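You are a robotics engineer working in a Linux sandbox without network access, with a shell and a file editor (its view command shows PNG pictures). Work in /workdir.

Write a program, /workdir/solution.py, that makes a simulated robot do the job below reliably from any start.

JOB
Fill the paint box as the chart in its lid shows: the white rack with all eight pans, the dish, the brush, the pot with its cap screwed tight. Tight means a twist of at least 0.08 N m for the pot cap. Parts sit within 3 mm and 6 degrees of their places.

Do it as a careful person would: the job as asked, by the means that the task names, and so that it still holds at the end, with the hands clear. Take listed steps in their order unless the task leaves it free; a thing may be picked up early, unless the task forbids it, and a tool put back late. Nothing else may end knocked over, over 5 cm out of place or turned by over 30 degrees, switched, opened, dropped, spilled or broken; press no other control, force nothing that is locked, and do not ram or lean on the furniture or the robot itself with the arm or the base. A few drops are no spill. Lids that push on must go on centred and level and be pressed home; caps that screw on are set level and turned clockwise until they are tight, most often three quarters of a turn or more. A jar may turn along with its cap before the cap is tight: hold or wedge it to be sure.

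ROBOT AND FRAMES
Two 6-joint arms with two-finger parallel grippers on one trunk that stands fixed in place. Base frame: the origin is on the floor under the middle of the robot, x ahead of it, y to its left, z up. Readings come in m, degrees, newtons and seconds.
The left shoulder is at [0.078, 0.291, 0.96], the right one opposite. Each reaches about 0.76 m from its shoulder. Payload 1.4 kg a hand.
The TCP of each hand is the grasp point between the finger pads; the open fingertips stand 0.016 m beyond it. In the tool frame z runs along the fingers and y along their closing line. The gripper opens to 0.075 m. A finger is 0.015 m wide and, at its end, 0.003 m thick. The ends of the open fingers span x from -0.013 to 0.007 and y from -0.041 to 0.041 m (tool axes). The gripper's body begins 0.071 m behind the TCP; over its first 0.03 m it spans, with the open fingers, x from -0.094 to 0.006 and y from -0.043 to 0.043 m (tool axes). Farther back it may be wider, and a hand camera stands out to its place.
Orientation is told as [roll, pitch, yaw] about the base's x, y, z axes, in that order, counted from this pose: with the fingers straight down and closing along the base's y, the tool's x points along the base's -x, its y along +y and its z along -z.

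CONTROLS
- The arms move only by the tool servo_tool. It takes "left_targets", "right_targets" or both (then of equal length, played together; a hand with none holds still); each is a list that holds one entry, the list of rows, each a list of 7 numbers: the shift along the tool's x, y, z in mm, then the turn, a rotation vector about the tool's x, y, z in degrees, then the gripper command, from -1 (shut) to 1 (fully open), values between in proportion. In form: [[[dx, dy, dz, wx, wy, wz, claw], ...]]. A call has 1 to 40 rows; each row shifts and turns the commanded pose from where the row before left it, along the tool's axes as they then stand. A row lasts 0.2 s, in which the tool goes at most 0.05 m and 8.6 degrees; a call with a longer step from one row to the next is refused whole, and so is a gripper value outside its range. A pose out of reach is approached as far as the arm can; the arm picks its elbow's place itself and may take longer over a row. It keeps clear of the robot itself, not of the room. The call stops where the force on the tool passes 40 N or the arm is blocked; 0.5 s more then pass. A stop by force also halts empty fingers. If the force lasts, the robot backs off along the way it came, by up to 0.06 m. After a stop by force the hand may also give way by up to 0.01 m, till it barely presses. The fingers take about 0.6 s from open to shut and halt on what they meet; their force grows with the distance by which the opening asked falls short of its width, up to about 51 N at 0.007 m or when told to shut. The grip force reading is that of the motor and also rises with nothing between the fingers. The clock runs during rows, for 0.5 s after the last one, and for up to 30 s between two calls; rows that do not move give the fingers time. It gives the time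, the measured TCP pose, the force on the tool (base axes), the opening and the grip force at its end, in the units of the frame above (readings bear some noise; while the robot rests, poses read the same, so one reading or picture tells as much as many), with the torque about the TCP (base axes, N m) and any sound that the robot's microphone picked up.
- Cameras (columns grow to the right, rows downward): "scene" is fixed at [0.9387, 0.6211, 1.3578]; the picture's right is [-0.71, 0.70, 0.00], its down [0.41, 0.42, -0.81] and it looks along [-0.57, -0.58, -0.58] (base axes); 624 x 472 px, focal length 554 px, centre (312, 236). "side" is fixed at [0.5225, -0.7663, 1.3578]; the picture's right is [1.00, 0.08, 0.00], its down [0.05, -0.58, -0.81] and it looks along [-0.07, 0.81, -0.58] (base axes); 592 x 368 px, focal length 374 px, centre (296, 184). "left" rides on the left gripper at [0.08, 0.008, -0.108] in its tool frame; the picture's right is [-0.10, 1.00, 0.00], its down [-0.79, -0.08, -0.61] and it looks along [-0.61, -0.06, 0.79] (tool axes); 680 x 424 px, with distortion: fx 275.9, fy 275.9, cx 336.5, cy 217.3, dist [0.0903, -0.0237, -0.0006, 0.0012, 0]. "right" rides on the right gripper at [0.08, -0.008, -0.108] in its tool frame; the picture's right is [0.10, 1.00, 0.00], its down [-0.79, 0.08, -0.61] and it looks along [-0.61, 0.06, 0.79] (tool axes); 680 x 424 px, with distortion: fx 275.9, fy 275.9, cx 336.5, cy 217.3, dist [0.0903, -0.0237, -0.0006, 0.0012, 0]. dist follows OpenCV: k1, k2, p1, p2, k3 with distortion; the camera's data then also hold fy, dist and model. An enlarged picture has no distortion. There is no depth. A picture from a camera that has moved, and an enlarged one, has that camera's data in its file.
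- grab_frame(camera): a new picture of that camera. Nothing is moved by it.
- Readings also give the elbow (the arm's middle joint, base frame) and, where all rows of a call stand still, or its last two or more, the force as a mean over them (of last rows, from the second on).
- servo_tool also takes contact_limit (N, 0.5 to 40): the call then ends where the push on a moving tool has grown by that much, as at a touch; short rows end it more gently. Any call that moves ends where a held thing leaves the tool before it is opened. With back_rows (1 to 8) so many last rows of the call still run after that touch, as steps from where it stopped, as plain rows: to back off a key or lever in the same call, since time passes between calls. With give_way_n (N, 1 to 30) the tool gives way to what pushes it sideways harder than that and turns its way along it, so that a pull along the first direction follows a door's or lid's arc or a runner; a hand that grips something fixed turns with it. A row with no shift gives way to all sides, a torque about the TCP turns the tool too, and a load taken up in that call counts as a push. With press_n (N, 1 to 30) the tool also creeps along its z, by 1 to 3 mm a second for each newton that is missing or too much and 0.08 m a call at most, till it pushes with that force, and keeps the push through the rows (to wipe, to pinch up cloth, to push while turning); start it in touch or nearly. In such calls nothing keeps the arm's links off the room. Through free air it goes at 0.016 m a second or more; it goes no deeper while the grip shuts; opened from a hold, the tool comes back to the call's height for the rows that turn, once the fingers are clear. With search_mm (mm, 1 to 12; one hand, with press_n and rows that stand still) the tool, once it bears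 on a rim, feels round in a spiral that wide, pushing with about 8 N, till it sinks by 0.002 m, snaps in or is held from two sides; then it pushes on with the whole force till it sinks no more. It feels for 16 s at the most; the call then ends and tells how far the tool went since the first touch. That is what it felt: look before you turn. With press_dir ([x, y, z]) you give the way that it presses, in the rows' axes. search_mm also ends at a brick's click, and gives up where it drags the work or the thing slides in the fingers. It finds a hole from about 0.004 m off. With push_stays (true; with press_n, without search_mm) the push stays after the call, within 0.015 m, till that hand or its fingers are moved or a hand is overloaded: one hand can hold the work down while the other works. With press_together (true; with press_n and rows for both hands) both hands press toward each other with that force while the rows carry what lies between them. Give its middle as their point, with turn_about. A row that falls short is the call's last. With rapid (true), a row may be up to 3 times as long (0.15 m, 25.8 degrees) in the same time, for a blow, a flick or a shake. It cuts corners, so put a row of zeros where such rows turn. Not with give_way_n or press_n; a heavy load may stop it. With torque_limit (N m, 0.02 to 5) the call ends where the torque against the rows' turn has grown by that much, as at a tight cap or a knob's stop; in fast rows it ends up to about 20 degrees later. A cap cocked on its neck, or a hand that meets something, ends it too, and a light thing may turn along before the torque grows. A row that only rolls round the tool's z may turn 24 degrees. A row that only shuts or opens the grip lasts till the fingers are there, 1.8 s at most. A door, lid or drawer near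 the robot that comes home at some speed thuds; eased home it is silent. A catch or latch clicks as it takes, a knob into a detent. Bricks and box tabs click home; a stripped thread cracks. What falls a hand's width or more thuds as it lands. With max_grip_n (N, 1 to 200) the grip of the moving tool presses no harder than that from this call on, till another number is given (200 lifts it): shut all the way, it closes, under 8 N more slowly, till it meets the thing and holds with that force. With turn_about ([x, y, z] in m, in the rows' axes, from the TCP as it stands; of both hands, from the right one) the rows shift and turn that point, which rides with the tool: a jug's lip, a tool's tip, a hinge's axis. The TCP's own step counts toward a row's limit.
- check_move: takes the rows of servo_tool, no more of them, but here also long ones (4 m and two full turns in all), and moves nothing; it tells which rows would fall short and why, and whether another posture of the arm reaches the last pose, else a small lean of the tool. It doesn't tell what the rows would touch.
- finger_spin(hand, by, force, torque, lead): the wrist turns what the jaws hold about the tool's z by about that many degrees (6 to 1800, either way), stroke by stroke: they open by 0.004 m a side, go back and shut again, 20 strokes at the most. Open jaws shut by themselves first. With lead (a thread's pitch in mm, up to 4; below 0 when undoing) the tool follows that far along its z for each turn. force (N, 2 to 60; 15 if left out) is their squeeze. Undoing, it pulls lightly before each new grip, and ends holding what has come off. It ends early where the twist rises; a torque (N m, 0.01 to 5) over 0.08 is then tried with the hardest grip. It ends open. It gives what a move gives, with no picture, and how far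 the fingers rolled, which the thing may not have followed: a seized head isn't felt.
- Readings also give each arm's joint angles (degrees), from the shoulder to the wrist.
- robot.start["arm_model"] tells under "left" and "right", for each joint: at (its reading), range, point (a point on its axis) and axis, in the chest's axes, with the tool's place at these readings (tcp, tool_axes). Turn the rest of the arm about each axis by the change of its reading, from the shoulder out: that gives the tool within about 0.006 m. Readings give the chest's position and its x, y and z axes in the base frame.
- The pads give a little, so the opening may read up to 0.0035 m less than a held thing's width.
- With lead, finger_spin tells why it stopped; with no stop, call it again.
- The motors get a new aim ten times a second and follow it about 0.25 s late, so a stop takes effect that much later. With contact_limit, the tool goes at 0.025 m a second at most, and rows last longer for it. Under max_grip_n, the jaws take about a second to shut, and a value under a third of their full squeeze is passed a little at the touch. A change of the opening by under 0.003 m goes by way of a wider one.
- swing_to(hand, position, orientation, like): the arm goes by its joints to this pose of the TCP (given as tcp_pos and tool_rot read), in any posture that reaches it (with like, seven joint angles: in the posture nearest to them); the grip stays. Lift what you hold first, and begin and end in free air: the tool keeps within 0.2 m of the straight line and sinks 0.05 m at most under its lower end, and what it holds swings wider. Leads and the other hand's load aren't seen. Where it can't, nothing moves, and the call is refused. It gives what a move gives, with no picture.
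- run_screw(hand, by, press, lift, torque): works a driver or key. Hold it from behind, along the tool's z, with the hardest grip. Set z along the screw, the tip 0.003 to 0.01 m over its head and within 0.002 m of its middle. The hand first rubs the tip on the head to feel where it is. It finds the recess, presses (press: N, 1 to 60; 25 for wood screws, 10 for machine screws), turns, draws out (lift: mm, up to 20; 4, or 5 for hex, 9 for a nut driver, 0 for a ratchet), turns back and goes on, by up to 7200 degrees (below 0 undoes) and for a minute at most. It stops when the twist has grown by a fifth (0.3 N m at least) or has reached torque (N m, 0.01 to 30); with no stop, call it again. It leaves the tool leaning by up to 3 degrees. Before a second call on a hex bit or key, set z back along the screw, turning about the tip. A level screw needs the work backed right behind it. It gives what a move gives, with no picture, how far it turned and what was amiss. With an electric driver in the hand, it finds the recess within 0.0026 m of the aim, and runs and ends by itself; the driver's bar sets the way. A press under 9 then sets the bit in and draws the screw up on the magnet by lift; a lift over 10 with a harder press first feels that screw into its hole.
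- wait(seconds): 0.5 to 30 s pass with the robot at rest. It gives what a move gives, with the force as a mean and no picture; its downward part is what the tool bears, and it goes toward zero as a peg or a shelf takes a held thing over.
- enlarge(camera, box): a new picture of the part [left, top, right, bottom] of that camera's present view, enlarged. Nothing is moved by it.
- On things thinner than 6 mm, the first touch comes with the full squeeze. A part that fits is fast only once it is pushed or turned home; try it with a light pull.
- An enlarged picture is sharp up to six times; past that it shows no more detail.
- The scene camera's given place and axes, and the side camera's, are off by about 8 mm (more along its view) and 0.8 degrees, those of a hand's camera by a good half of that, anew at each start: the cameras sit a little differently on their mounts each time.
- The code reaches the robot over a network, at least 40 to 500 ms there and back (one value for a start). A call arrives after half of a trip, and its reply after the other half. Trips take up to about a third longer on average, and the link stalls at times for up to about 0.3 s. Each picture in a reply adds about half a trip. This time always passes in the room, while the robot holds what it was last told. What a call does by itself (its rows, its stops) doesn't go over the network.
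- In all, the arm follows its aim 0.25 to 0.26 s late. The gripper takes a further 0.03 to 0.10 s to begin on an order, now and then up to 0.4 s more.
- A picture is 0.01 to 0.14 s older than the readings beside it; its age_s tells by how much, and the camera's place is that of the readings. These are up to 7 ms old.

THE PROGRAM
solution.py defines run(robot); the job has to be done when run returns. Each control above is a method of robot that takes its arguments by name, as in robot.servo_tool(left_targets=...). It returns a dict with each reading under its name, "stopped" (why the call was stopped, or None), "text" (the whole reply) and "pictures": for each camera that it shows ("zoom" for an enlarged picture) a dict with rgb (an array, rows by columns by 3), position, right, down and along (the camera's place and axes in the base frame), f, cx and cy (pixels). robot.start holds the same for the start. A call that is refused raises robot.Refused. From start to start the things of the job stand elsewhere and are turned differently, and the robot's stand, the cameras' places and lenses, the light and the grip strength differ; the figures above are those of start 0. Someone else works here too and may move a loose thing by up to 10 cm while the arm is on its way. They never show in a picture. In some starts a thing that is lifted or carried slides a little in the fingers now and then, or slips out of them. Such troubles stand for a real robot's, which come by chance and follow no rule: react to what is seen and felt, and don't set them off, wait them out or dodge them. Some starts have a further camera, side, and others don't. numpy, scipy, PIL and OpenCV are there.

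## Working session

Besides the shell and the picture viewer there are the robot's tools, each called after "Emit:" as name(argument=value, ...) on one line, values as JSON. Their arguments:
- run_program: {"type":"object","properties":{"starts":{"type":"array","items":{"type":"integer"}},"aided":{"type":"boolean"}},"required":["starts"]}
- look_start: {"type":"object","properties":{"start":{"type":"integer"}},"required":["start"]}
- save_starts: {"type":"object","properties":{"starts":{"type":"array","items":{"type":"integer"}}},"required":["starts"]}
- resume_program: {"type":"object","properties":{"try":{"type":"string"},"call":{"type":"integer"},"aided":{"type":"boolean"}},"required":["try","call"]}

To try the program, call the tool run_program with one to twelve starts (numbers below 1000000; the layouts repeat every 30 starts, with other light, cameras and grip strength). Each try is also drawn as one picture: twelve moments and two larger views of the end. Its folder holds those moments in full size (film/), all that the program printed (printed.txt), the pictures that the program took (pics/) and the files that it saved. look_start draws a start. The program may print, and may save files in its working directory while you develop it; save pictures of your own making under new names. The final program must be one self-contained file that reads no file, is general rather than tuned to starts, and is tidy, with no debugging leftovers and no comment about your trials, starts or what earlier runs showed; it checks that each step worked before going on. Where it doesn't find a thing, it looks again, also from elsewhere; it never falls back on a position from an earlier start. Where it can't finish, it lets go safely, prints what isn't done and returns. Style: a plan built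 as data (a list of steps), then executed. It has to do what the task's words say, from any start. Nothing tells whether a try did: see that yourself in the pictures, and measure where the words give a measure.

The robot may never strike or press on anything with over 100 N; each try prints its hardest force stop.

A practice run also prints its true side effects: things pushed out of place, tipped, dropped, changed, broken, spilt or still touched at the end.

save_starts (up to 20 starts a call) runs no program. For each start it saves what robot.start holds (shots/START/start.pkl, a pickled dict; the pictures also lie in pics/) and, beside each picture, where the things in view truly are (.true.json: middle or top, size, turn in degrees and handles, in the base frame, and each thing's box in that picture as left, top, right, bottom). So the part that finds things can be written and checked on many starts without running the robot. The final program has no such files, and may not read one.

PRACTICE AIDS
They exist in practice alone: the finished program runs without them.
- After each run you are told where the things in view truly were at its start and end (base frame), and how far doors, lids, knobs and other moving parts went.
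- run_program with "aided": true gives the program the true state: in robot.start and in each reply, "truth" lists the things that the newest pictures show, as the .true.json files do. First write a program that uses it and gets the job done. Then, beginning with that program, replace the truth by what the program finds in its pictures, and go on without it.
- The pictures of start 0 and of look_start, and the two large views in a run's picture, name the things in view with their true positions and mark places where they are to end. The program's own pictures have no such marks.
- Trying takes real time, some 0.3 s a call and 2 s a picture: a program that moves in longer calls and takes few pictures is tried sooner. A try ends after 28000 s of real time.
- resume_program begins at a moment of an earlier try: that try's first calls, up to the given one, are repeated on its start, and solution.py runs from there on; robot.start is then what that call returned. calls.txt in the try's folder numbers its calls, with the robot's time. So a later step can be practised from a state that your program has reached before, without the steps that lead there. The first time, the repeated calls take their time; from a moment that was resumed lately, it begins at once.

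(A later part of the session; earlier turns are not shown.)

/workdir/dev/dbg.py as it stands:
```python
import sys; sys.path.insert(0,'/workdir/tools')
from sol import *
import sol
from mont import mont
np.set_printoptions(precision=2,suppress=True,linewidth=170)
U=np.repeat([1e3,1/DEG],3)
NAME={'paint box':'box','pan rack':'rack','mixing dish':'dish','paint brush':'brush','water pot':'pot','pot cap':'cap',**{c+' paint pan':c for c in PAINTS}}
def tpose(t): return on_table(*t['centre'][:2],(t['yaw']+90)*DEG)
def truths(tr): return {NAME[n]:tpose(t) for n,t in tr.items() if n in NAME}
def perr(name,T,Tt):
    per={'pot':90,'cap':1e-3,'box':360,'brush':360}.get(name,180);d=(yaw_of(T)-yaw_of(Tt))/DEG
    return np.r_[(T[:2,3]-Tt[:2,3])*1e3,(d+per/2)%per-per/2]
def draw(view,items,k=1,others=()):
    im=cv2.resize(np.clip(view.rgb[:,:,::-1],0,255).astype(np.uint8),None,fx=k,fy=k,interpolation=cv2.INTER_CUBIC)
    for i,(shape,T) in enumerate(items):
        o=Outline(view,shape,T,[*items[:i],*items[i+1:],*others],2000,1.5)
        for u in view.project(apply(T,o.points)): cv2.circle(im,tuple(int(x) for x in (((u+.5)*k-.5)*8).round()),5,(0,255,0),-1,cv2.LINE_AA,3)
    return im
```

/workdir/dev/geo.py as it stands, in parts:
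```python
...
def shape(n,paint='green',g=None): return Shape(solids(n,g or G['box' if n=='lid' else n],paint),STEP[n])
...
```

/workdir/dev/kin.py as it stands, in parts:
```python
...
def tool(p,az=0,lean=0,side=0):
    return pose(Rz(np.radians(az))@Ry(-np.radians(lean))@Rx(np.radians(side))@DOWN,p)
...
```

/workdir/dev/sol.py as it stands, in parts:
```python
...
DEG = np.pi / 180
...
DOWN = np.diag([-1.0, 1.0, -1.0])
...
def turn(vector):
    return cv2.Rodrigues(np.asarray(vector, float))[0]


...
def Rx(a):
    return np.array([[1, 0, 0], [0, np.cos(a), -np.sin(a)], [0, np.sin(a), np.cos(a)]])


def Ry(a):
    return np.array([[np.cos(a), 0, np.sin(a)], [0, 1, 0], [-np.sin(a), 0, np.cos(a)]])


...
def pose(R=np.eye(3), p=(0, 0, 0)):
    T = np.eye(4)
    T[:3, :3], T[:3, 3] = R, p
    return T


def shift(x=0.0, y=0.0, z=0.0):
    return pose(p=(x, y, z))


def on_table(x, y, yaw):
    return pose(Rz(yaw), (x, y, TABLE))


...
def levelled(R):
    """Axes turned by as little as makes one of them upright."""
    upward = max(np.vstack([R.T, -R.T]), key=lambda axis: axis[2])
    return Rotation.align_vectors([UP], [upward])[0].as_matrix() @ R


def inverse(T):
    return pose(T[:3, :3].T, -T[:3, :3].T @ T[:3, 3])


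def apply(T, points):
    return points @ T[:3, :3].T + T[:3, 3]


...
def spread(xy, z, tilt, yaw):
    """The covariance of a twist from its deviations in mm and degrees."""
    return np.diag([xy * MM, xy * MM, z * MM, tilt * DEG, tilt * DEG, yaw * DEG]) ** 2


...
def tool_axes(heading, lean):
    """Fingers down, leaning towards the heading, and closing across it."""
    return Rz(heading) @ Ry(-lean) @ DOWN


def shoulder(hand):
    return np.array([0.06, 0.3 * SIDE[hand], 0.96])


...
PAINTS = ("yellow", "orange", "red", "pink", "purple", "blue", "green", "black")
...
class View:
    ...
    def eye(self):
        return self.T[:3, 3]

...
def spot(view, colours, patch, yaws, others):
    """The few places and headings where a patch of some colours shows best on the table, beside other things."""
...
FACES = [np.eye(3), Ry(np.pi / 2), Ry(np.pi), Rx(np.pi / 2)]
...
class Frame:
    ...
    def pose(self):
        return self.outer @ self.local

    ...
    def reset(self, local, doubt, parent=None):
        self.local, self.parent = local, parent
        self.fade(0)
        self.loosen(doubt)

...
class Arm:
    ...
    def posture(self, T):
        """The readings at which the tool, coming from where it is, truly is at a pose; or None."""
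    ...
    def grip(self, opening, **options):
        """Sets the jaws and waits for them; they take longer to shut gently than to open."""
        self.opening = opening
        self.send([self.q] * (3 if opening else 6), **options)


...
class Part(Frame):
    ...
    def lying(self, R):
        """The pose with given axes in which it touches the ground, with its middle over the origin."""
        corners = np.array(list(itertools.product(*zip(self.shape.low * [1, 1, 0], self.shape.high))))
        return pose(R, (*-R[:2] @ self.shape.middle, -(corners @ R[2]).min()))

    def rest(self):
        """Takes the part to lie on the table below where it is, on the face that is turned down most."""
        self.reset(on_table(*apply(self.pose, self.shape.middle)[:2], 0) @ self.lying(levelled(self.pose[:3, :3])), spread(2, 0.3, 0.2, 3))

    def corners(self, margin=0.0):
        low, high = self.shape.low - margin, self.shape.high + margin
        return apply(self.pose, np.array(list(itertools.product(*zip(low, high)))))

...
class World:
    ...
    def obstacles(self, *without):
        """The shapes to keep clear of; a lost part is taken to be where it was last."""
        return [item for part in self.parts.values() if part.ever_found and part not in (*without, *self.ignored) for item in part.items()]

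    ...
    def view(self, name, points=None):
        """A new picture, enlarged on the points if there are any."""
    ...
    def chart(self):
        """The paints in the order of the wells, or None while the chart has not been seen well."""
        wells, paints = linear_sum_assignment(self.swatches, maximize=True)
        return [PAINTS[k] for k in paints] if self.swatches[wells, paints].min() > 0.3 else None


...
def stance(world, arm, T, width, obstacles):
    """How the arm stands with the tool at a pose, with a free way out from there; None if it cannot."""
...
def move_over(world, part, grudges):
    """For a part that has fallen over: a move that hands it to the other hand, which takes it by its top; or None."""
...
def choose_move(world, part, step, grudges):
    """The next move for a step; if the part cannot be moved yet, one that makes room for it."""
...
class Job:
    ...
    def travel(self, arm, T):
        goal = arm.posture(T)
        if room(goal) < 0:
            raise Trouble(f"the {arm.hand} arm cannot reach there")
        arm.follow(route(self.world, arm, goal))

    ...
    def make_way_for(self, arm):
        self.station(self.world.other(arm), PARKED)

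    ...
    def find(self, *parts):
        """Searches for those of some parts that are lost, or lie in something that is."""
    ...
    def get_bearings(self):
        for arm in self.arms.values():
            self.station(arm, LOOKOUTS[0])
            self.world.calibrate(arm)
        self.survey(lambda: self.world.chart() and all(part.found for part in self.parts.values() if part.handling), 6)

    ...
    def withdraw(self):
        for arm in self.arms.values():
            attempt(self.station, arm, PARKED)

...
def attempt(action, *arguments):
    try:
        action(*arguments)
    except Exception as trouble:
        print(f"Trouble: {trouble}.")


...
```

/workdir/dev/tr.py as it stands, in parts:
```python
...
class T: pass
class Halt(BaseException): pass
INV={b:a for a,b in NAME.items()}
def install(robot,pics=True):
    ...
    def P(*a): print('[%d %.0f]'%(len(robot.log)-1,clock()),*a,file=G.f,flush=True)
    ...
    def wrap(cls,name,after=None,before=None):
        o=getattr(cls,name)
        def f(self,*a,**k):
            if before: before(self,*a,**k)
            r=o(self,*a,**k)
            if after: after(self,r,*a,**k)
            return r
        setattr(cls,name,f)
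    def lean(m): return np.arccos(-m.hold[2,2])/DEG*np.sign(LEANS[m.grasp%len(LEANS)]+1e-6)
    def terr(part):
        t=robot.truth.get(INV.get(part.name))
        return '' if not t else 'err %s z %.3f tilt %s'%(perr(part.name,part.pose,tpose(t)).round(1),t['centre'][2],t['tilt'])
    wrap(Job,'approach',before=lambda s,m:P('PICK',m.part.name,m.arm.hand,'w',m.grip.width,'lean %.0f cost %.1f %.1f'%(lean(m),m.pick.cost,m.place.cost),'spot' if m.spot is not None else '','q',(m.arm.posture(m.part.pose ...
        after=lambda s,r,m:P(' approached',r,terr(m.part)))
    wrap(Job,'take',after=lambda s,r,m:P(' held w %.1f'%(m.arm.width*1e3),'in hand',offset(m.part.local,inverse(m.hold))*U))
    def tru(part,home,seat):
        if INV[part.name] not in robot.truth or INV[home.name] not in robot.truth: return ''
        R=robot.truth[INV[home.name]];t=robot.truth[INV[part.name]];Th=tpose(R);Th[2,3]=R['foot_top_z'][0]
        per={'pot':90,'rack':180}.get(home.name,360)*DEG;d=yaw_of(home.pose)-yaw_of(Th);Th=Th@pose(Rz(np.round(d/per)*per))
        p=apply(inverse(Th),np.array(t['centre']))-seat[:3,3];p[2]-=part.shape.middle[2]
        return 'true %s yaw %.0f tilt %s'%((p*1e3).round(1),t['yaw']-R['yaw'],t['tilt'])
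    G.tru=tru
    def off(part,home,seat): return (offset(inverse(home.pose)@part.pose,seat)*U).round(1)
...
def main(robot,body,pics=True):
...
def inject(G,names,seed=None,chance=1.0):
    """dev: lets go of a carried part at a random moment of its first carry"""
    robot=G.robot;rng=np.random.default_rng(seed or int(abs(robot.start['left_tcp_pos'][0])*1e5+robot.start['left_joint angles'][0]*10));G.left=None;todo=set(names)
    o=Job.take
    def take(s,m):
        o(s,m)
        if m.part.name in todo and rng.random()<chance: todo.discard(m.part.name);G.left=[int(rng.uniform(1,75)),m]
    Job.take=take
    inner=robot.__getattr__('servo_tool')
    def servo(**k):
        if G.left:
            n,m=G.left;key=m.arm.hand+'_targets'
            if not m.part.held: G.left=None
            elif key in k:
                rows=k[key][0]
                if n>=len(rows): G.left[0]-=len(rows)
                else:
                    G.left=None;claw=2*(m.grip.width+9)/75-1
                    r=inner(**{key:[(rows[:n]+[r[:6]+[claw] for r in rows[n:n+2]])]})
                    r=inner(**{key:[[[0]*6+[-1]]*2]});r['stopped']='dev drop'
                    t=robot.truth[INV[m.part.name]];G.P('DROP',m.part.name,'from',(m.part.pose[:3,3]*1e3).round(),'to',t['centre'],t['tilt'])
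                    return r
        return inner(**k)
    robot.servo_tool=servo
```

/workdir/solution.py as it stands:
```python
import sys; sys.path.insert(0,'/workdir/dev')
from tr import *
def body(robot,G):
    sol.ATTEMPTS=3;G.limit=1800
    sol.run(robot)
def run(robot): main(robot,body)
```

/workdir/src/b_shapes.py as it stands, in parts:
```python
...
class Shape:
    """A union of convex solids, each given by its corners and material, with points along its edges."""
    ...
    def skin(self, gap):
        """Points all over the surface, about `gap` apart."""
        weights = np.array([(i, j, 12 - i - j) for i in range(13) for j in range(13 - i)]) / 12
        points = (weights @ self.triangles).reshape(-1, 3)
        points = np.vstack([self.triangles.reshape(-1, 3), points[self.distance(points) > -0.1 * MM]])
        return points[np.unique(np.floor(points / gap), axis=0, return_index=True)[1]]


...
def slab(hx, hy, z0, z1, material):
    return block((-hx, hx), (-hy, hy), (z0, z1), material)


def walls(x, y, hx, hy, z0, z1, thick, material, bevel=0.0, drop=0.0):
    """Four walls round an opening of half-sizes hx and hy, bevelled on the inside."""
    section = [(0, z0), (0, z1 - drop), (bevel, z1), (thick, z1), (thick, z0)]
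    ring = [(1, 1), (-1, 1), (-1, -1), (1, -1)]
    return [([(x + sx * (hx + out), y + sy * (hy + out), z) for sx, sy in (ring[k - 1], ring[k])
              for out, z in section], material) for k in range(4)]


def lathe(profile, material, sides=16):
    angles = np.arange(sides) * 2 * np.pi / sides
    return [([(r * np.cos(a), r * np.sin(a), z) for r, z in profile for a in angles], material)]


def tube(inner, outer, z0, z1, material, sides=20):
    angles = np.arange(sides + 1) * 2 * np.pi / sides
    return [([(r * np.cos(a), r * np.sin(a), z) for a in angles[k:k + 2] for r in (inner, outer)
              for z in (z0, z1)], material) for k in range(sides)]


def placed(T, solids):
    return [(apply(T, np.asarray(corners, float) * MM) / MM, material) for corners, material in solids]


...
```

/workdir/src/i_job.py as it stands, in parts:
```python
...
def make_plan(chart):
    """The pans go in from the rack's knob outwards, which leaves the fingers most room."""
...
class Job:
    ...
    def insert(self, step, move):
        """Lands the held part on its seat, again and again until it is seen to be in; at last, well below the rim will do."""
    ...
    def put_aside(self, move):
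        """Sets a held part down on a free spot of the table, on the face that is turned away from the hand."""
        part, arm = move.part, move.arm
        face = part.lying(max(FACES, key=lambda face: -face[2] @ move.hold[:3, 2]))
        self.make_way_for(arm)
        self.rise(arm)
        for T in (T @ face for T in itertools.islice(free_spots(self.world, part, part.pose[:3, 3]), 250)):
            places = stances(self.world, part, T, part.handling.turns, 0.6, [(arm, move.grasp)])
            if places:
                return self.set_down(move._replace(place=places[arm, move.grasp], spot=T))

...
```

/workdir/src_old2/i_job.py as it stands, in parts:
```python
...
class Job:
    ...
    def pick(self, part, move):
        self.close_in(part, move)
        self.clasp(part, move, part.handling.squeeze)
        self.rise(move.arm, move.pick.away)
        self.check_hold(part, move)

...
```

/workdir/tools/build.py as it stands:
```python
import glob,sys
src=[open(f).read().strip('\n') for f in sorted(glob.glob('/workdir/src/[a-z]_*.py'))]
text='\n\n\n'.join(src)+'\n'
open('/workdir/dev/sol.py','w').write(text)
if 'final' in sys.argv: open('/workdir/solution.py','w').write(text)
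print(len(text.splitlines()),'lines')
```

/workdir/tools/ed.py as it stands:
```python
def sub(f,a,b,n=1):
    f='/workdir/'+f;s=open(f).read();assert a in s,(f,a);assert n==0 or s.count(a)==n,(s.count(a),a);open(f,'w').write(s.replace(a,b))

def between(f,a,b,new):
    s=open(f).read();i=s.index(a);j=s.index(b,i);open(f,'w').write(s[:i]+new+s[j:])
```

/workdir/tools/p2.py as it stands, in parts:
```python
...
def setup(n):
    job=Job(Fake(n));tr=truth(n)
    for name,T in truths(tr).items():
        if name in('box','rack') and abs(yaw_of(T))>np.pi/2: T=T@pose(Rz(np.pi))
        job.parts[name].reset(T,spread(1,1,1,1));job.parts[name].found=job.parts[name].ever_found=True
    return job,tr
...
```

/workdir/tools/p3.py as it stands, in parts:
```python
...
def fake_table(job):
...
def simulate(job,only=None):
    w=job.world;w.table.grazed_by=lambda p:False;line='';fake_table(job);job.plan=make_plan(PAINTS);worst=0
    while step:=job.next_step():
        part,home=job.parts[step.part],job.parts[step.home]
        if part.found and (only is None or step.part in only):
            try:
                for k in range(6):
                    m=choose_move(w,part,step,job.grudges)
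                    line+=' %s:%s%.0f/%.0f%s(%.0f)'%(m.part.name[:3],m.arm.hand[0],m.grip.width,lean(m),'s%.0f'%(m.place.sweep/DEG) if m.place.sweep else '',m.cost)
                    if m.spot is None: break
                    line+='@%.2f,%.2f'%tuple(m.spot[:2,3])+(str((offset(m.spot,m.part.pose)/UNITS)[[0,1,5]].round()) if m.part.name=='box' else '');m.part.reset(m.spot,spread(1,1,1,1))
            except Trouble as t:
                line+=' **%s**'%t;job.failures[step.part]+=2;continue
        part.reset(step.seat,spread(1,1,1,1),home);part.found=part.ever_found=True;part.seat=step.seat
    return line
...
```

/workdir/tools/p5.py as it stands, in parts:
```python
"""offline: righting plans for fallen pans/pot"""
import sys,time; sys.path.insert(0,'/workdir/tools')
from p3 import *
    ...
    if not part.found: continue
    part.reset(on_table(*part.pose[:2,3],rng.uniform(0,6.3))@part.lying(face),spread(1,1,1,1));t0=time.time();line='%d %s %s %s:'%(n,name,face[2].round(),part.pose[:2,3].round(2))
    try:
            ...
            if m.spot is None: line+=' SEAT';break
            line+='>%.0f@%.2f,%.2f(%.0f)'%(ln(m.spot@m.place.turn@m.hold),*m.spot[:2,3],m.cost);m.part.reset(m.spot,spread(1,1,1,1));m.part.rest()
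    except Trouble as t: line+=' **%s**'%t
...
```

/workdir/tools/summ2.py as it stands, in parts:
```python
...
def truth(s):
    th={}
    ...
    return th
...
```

View /tmp/a.png

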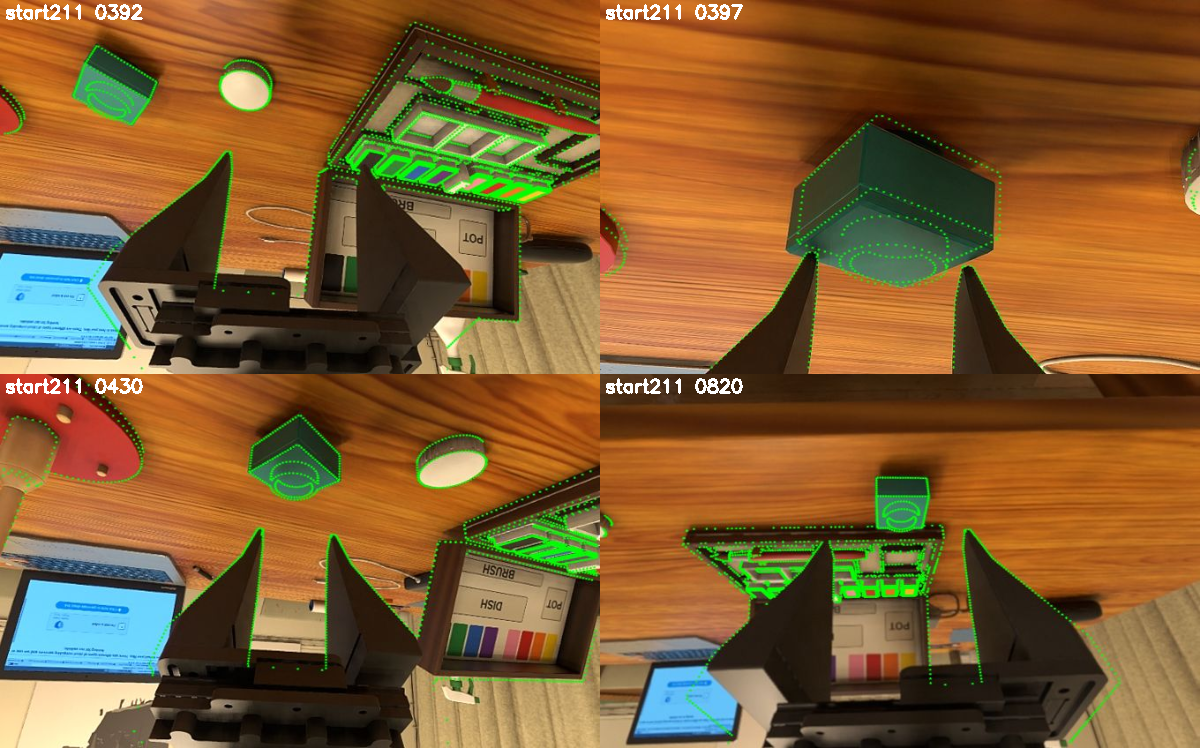

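```bash
cd /workdir && python - <<'E'
import sys; sys.path.insert(0,'tools')
from ed import *
sub('src/i_job.py','''        """Sets a held part down on a free spot of the table, on the face that is turned away from the hand."""
        part, arm = move.part, move.arm
        face = part.lying(max(FACES, key=lambda face: -face[2] @ move.hold[:3, 2]))
''','''        """Sets a held part down on a free spot of the table; a pinched one on the face that is turned away from the hand."""
        part, arm = move.part, move.arm
        face = part.lying(np.eye(3) if move.grip.headings else levelled(DOWN @ move.hold[:3, :3].T))
''')
sub('dev/tr.py',"(lean(m),m.pick.cost,m.place.cost),'spot' if m.spot is not None else ''","(lean(m),m.pick.cost,m.place.cost if m.place else -1),'HANDOVER' if m.taking else 'spot' if m.spot is not None else ''")
sub('dev/tr.py',"wrap(Job,'take',after","wrap(Job,'lift',after")
sub('dev/tr.py',"""    o=Job.take
    def take(s,m):""","""    o=Job.lift
    def take(s,m):""")
sub('dev/tr.py',"Job.take=take","Job.lift=take")
E
python tools/build.py
cat > tools/p8.py <<'E'
"""offline: righting plans for fallen pot/cap/dish"""
import sys,time; sys.path.insert(0,'/workdir/tools')
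from p3 import *
rng=np.random.default_rng(int(sys.argv[1]))
def ln(T): return np.arcsin(-T[2,0])/DEG
for n in map(int,sys.argv[2:]):
  for name,face in (('pot',Rx(np.pi)),('pot',Rx(np.pi/2)),('cap',Rx(np.pi)),('dish',Rx(np.pi)),('dish',Ry(np.pi/2))):
    job,tr=setup(n);w=job.world;w.table.grazed_by=lambda p:False;fake_table(job);plan=make_plan(PAINTS)
    part=job.parts[name];step=[s for s in plan if s.part==name][0]
    if not part.found: continue
    for s in plan[:plan.index(step)]:
        p=job.parts[s.part];p.reset(s.seat,spread(1,1,1,1),job.parts[s.home]);p.found=p.ever_found=True;p.seat=s.seat
    xy=part.pose[:2,3]*.5+.5*np.array([.45,np.sign(part.pose[1,3])*.3]) if rng.random()<.7 else part.pose[:2,3]
    part.reset(on_table(*xy,rng.uniform(0,6.3))@part.lying(face),spread(1,1,1,1));t0=time.time();line='%d %s %s %s:'%(n,name,face[2].round(),part.pose[:2,3].round(2))
    try:
        for k in range(7):
            m=choose_move(w,part,step,job.grudges)
            line+=' %s:%s%.0f/%.0f'%(m.part.name[:3],m.arm.hand[0],m.grip.width,ln(m.part.pose@m.pick.turn@m.hold))
            if m.spot is None: line+=' SEAT';break
            if m.taking:
                t=m.taking;line+=' HAND at %s q %s q %s w%.0f lean %.0f'%(m.spot[:3,3].round(2),(m.arm.posture(m.spot@m.hold)/DEG).round(),(t.arm.posture(m.spot@t.pick.turn@t.hold)/DEG).round(),t.grip.width,lean(t));break
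            line+='>%.0f@%.2f,%.2f(%.0f)'%(ln(m.spot@m.place.turn@m.hold),*m.spot[:2,3],m.cost);m.part.reset(m.spot,spread(1,1,1,1));m.part.rest()
    except Trouble as t: line+=' **%s**'%t
    print(line,'%.0fs'%(time.time()-t0),flush=True)
E
(timeout 500 python tools/p8.py 1 2 3 > /tmp/o1 2>&1 & timeout 500 python tools/p8.py 2 4 5 > /tmp/o2 2>&1; wait); cat /tmp/o1 /tmp/o2
```

```text
2381 lines
2 pot [ 0.  0. -1.] [ 0.46 -0.33]: pot:r40/-0 HAND at [0.36 0.   0.96] q [ 22.  28. 132. -70.  22.  46.] q [ 25.   6. 149. -53.  33. -56.] w40 lean -10 2s
2 pot [0. 1. 0.] [ 0.47 -0.32]: pot:r40/-36 SEAT 4s
2 cap [ 0.  0. -1.] [ 0.46 -0.37]: cap:r37/-0 HAND at [0.36 0.01 0.96] q [ 24.  21. 139. -70.  24.   1.] q [ 25.   6. 150. -52.  32. -56.] w37 lean -10 4s
2 dish [ 0.  0. -1.] [ 0.62 -0.34]: dis:r36/-20 HAND at [0.36 0.01 0.96] q [ 28.   9. 123.  -5.  33. -32.] q [ 21.  10. 134. -28.  23. -24.] w36 lean -10 1s
2 dish [-1.  0.  0.] [ 0.53 -0.32]: **no way to bring the dish to its place** 2s
3 pot [ 0.  0. -1.] [ 0.63 -0.32]: pot:r40/30 HAND at [ 0.48 -0.    0.96] q [ 18.  41. 117. -68.  38.  91.] q [ 16.  32. 120. -62.  26.   1.] w40 lean 0 1s
3 pot [0. 1. 0.] [ 0.55 -0.31]: pot:r40/52>-38@0.44,-0.09(14) pot:l40/24 SEAT 5s
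3 cap [ 0.  0. -1.] [ 0.57 -0.31]: cap:r37/-10 HAND at [0.47 0.01 0.96] q [ 19.  34. 120. -65.  19. -44.] q [ 21.  17. 125. -29.  37. -65.] w37 lean -10 2s
3 dish [ 0.  0. -1.] [ 0.44 -0.21]: dis:r36/-0 HAND at [0.47 0.01 0.96] q [ 19.  34. 120. -65.  19. -44.] q [ 18.  23. 124. -41.  25. -60.] w36 lean -10 0s
3 dish [-1.  0.  0.] [ 0.44 -0.22]: dis:r46/-40 SEAT 0s
4 pot [ 0.  0. -1.] [ 0.4  -0.15]: pot:r40/-0 HAND at [0.38 0.   0.96] q [ 21.  30. 127. -68.  21.  46.] q [ 24.   9. 145. -51.  31. -56.] w40 lean -10 2s
4 pot [0. 1. 0.] [0.33 0.01]: pot:r29/-35 SEAT 3s
4 cap [ 0.  0. -1.] [ 0.51 -0.26]: cap:r37/10 HAND at [0.38 0.01 0.96] q [ 21.  30. 127. -68.  21.  46.] q [ 20.  15. 141. -60.  27.  -5.] w37 lean -10 4s
4 dish [ 0.  0. -1.] [ 0.46 -0.26]: dis:r36/-0 HAND at [0.38 0.01 0.96] q [ 21.  30. 127. -68.  21.  46.] q [ 23.   9. 146. -51.  30. -57.] w46 lean -10 1s
4 dish [-1.  0.  0.] [ 0.46 -0.26]: dis:r46/-40 SEAT 0s
5 pot [ 0.  0. -1.] [ 0.59 -0.33]: pot:r40/20 HAND at [ 0.53 -0.    0.96] q [ 16.  49. 101. -60.  36.  90.] q [ 12.  50.  99. -59.  28.  90.] w40 lean 16 1s
5 pot [0. 1. 0.] [ 0.6  -0.33]: pot:r40/52>-38@0.47,-0.21(16) pot:r40/36 SEAT 3s
5 cap [ 0.  0. -1.] [ 0.46 -0.3 ]: cap:r37/-0 HAND at [0.52 0.01 0.96] q [ 18.  45. 109. -65.  18. -89.] q [ 16.  32. 110. -34.  23. -61.] w37 lean -10 2s
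5 dish [ 0.  0. -1.] [ 0.61 -0.34]: dis:r36/20 HAND at [0.53 0.   0.96] q [ 16.  49. 101. -60.  36.  90.] q [ 12.  50.  99. -59.  28.  90.] w36 lean 16 0s
5 dish [-1.  0.  0.] [ 0.52 -0.33]: **no way to bring the dish to its place** 1s
```

```bash
cd /workdir && cat > tools/wrap_flip.py <<'E'
import sys; sys.path.insert(0,'/workdir/dev')
from tr import *
import pickle
SOLIDS={'pot':slab(19.9, 19.9, 0.8, 20.1, "teal") + tube(11.6, 14.5, 20.1, 27.8, "teal"),
 'cap':lathe([(18.6, 0.8), (18.6, 10.7), (18.4, 11.5)], "white", 32),
 'dish':slab(16.3, 58.2, 0.8, 2.3, "hollow")+[s for y in (-40.1,0,40.1) for s in walls(0, y, 16.3, 18.1, 0.8, 15.8, 1.8, "white")]}
def body(robot,G):
    sol.ATTEMPTS=3;G.limit=1700
    job=Job(robot);job.get_bearings();w=job.world;job.plan=G.plan=make_plan(w.chart());data=[]
    def gather(part):
        point=apply(part.pose,part.shape.middle)
        for side in (0, 40 * DEG):
            options = []
            for arm, lean in itertools.product(job.arms.values(), (0, 12, 24, 36)):
                x, y, _ = point - shoulder(arm.hand)
                T = pose(tool_axes(np.arctan2(y, x) + side, lean * DEG), point) @ shift(z=-0.09 - 0.6 * part.shape.radius)
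                if option := stance(w, arm, T, FULL_WIDTH, w.obstacles()): options.append((option.cost, arm, T))
            if options:
                _, arm, T = min(options, key=lambda option: option[0])
                job.make_way_for(arm);arm.opening = FULL_WIDTH;job.travel(arm, T)
                for pts in (None,part.corners(0.012)):
                    v=w.view(arm.hand,pts);v.T=v.camera.pose
                    data.append(dict(name=part.name,rgb=v.rgb.astype(np.float16),f=v.f,centre=v.centre,size=v.size,T=v.T,pose=part.pose,zoom=pts is not None,truth=robot.truth[INV[part.name]],hand=(arm.tool.pose,arm.width)))
        pickle.dump(data,open('flips.pkl','wb'))
    def over(part):
        for _ in range(3):
            job.find(part)
            if part.pose[2,2]>.5: return
            m=move_over(w,part,job.grudges)
            if not m: G.P('TROUBLE no handover');return
            sol.attempt(job.make,m);t=robot.truth[INV[part.name]];G.P('DROP after handover',part.name,t['centre'],t['tilt'],part.found,part.pose[2,:3].round(1))
            return
    def flip(name):
        part=job.parts[name];old=part.shape;F=part.lying(Ry(np.pi));job.find(part);gather(part)
        part.shape=Shape(placed(F,SOLIDS[name]),2);part.skin=part.shape.skin(.008);part.reset(part.pose@inverse(F),spread(1,1,1,1))
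        try: over(part)
        finally: part.shape=old;part.skin=old.skin(.008);part.reset(part.pose@F,spread(1,1,1,1));part.found=True
        gather(part)
        if robot.truth[INV[name]]['tilt']>150: over(part)
    for name in ('pot','cap','dish'): sol.attempt(flip,name)
    job.withdraw()
def run(robot): main(robot,body)
E
cp tools/wrap_flip.py solution.py
```

```text
(no output)
```

Emit:
run_program(starts=[272,273,274,275], aided=true)

```text
start 272: the program ran to its end; ended at 437 s after 191 calls; force stops 0; side effects: none; picture: runs/033_start272/film.png
truly, at the start (base frame, m): paint box middle [0.441, -0.133, 0.773], turned -87.0 degrees; pan rack middle [0.506, 0.195, 0.774], turned -93.0 degrees; yellow paint pan middle [0.305, 0.052, 0.768], turned 84.0 degrees; orange paint pan middle [0.468, 0.048, 0.768], turned 37.0 degrees; red paint pan middle [0.403, 0.181, 0.768], turned 14.0 degrees; pink paint pan middle [0.311, -0.082, 0.768], turned -121.0 degrees; purple paint pan middle [0.397, 0.041, 0.768], turned -71.0 degrees; blue paint pan middle [0.348, 0.236, 0.768], turned -56.0 degrees; green paint pan middle [0.363, 0.109, 0.768], turned 168.0 degrees; black paint pan middle [0.419, 0.088, 0.768], turned 127.0 degrees; mixing dish middle [0.62, -0.341, 0.768], turned -60.0 degrees; water pot middle [0.473, -0.363, 0.774], turned 79.0 degrees; paint brush middle [0.382, -0.4, 0.766], turned -94.0 degrees; pot cap middle [0.471, -0.44, 0.766], turned -14.0 degrees; paint box lid middle [0.553, -0.128, 0.836], turned to 110.0 degrees (shut 0.0, open 110.0); gold star middle [0.39, -0.54, 0.782], turned -91.0 degrees
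truly, at the end (base frame, m): paint box middle [0.441, -0.133, 0.773], turned -87.0 degrees; pan rack middle [0.506, 0.195, 0.774], turned -93.0 degrees; yellow paint pan middle [0.305, 0.052, 0.768], turned 84.0 degrees; orange paint pan middle [0.468, 0.048, 0.768], turned 37.0 degrees; red paint pan middle [0.403, 0.181, 0.768], turned 14.0 degrees; pink paint pan middle [0.311, -0.082, 0.768], turned -121.0 degrees; purple paint pan middle [0.397, 0.041, 0.768], turned -71.0 degrees; blue paint pan middle [0.348, 0.236, 0.768], turned -56.0 degrees; green paint pan middle [0.363, 0.109, 0.768], turned 168.0 degrees; black paint pan middle [0.419, 0.088, 0.768], turned 127.0 degrees; mixing dish middle [0.62, -0.341, 0.768], turned -60.0 degrees; water pot middle [0.323, -0.033, 0.774], turned -76.0 degrees; paint brush middle [0.382, -0.4, 0.766], turned -94.0 degrees; pot cap middle [0.352, 0.027, 0.766], turned -16.0 degrees; gold star middle [0.39, -0.54, 0.782], turned -91.0 degrees; cross beam middle [0.36, -0.685, 0.765], turned -86.0 degrees
truly, parts that move: paint box lid turns from 0 (shut) to 110 (open) degrees: 110 at the start, 110 to 110 on the way, 110 at the end

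start 273: the program ran to its end; ended at 316 s after 142 calls; force stops 0; side effects: none; picture: runs/033_start273/film.png
truly, at the start (base frame, m): paint box middle [0.551, -0.056, 0.773], turned -89.0 degrees; pan rack middle [0.59, 0.209, 0.774], turned -93.0 degrees; yellow paint pan middle [0.472, 0.221, 0.768], turned -59.0 degrees; orange paint pan middle [0.432, 0.108, 0.768], turned -85.0 degrees; red paint pan middle [0.432, 0.308, 0.768], turned 147.0 degrees; pink paint pan middle [0.415, 0.04, 0.768], turned 156.0 degrees; purple paint pan middle [0.497, 0.178, 0.768], turned -80.0 degrees; blue paint pan middle [0.497, 0.268, 0.768], turned 62.0 degrees; green paint pan middle [0.516, 0.127, 0.768], turned -26.0 degrees; black paint pan middle [0.453, 0.168, 0.768], turned 14.0 degrees; mixing dish middle [0.425, -0.117, 0.768], turned -80.0 degrees; water pot middle [0.627, -0.318, 0.774], turned -4.0 degrees; paint brush middle [0.454, -0.313, 0.766], turned -118.0 degrees; pot cap middle [0.691, -0.325, 0.766], turned -81.0 degrees; gold star middle [0.49, -0.49, 0.782], turned -91.0 degrees; cross beam middle [0.46, -0.635, 0.765], turned -86.0 degrees
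truly, at the end (base frame, m): paint box middle [0.551, -0.056, 0.773], turned -89.0 degrees; pan rack middle [0.59, 0.209, 0.774], turned -93.0 degrees; yellow paint pan middle [0.472, 0.221, 0.768], turned -59.0 degrees; orange paint pan middle [0.432, 0.108, 0.768], turned -85.0 degrees; red paint pan middle [0.432, 0.308, 0.768], turned 147.0 degrees; pink paint pan middle [0.437, 0.064, 0.768], turned 154.0 degrees; purple paint pan middle [0.497, 0.178, 0.768], turned -80.0 degrees; blue paint pan middle [0.497, 0.268, 0.768], turned 62.0 degrees; green paint pan middle [0.516, 0.127, 0.768], turned -26.0 degrees; black paint pan middle [0.453, 0.168, 0.768], turned 14.0 degrees; mixing dish middle [0.425, -0.117, 0.768], turned -80.0 degrees; water pot middle [0.435, -0.004, 0.774], turned -121.0 degrees; paint brush middle [0.454, -0.313, 0.766], turned -118.0 degrees; pot cap middle [0.691, -0.325, 0.766], turned -81.0 degrees; gold star middle [0.49, -0.49, 0.782], turned -91.0 degrees; cross beam middle [0.46, -0.635, 0.765], turned -86.0 degrees
truly, parts that move: paint box lid turns from 0 (shut) to 110 (open) degrees: 110 at the start, 110 to 110 on the way, 110 at the end

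start 274: the program ran to its end; ended at 570 s after 239 calls; force stops 0; side effects: none; picture: runs/033_start274/film.png
truly, at the start (base frame, m): paint box middle [0.459, 0.016, 0.773], turned -90.0 degrees; pan rack middle [0.49, 0.301, 0.774], turned -89.0 degrees; yellow paint pan middle [0.371, 0.387, 0.768], turned 148.0 degrees; orange paint pan middle [0.324, 0.26, 0.768], turned 34.0 degrees; red paint pan middle [0.548, 0.419, 0.768], turned 0.0 degrees; pink paint pan middle [0.392, 0.19, 0.768], turned -62.0 degrees; purple paint pan middle [0.318, 0.369, 0.768], turned 27.0 degrees; blue paint pan middle [0.379, 0.323, 0.768], turned 21.0 degrees; green paint pan middle [0.385, 0.255, 0.768], turned -31.0 degrees; black paint pan middle [0.337, 0.087, 0.768], turned 15.0 degrees; mixing dish middle [0.463, -0.225, 0.768], turned 74.0 degrees; water pot middle [0.341, -0.003, 0.774], turned 76.0 degrees; paint brush middle [0.339, -0.191, 0.766], turned -96.0 degrees; pot cap middle [0.573, -0.218, 0.766], turned -65.0 degrees; folded glasses middle [0.578, 0.22, 0.781], turned -86.0 degrees; paint box lid middle [0.572, 0.017, 0.836], turned to 110.0 degrees (shut 0.0, open 110.0)
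truly, at the end (base frame, m): paint box middle [0.459, 0.016, 0.773], turned -90.0 degrees; pan rack middle [0.49, 0.301, 0.774], turned -89.0 degrees; yellow paint pan middle [0.371, 0.387, 0.768], turned 148.0 degrees; orange paint pan middle [0.324, 0.26, 0.768], turned 34.0 degrees; red paint pan middle [0.548, 0.419, 0.768], turned 0.0 degrees; pink paint pan middle [0.392, 0.19, 0.768], turned -62.0 degrees; purple paint pan middle [0.318, 0.369, 0.768], turned 27.0 degrees; blue paint pan middle [0.379, 0.323, 0.768], turned 21.0 degrees; green paint pan middle [0.385, 0.255, 0.768], turned -31.0 degrees; black paint pan middle [0.337, 0.087, 0.768], turned 15.0 degrees; mixing dish middle [0.409, -0.211, 0.78], turned -58.0 degrees; water pot middle [0.412, -0.148, 0.774], turned -165.0 degrees; paint brush middle [0.339, -0.191, 0.766], turned -96.0 degrees; pot cap middle [0.352, -0.03, 0.766], turned 101.0 degrees; gold star middle [0.39, -0.39, 0.782], turned -91.0 degrees; cross beam middle [0.36, -0.535, 0.765], turned -86.0 degrees
truly, parts that move: paint box lid turns from 0 (shut) to 110 (open) degrees: 110 at the start, 110 to 110 on the way, 110 at the end

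start 275: the program ran to its end; ended at 625 s after 260 calls; force stops 0; side effects: none; picture: runs/033_start275/film.png
truly, at the start (base frame, m): paint box middle [0.606, -0.106, 0.773], turned -90.0 degrees; pan rack middle [0.636, 0.227, 0.774], turned -83.0 degrees; yellow paint pan middle [0.481, 0.233, 0.768], turned -65.0 degrees; orange paint pan middle [0.493, 0.095, 0.768], turned -159.0 degrees; red paint pan middle [0.553, 0.264, 0.768], turned 176.0 degrees; pink paint pan middle [0.48, -0.088, 0.768], turned 97.0 degrees; purple paint pan middle [0.503, -0.035, 0.768], turned 108.0 degrees; blue paint pan middle [0.505, 0.314, 0.768], turned 175.0 degrees; green paint pan middle [0.448, 0.135, 0.768], turned -29.0 degrees; black paint pan middle [0.547, 0.183, 0.768], turned 150.0 degrees; mixing dish middle [0.606, -0.343, 0.768], turned -7.0 degrees; water pot middle [0.729, -0.351, 0.774], turned 73.0 degrees; paint brush middle [0.515, -0.304, 0.766], turned -89.0 degrees; pot cap middle [0.467, -0.298, 0.766], turned -79.0 degrees; gold star middle [0.54, -0.49, 0.782], turned -91.0 degrees; paint box lid middle [0.719, -0.106, 0.836], turned to 110.0 degrees (shut 0.0, open 110.0)
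truly, at the end (base frame, m): paint box middle [0.606, -0.106, 0.773], turned -90.0 degrees; pan rack middle [0.636, 0.227, 0.774], turned -83.0 degrees; yellow paint pan middle [0.481, 0.233, 0.768], turned -65.0 degrees; orange paint pan middle [0.493, 0.095, 0.768], turned -159.0 degrees; red paint pan middle [0.553, 0.264, 0.768], turned 176.0 degrees; pink paint pan middle [0.48, -0.088, 0.768], turned 97.0 degrees; purple paint pan middle [0.503, -0.035, 0.768], turned 108.0 degrees; blue paint pan middle [0.505, 0.314, 0.768], turned 175.0 degrees; green paint pan middle [0.448, 0.135, 0.768], turned -29.0 degrees; black paint pan middle [0.547, 0.183, 0.768], turned 150.0 degrees; mixing dish middle [0.463, -0.179, 0.768], turned 0.0 degrees; water pot middle [0.463, -0.002, 0.774], turned -173.0 degrees; paint brush middle [0.515, -0.304, 0.766], turned -89.0 degrees; pot cap middle [0.45, 0.057, 0.766], turned 85.0 degrees; gold star middle [0.54, -0.49, 0.782], turned -91.0 degrees; cross beam middle [0.51, -0.635, 0.765], turned -86.0 degrees
truly, parts that move: paint box lid turns from 0 (shut) to 110 (open) degrees: 110 at the start, 110 to 110 on the way, 110 at the end
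```

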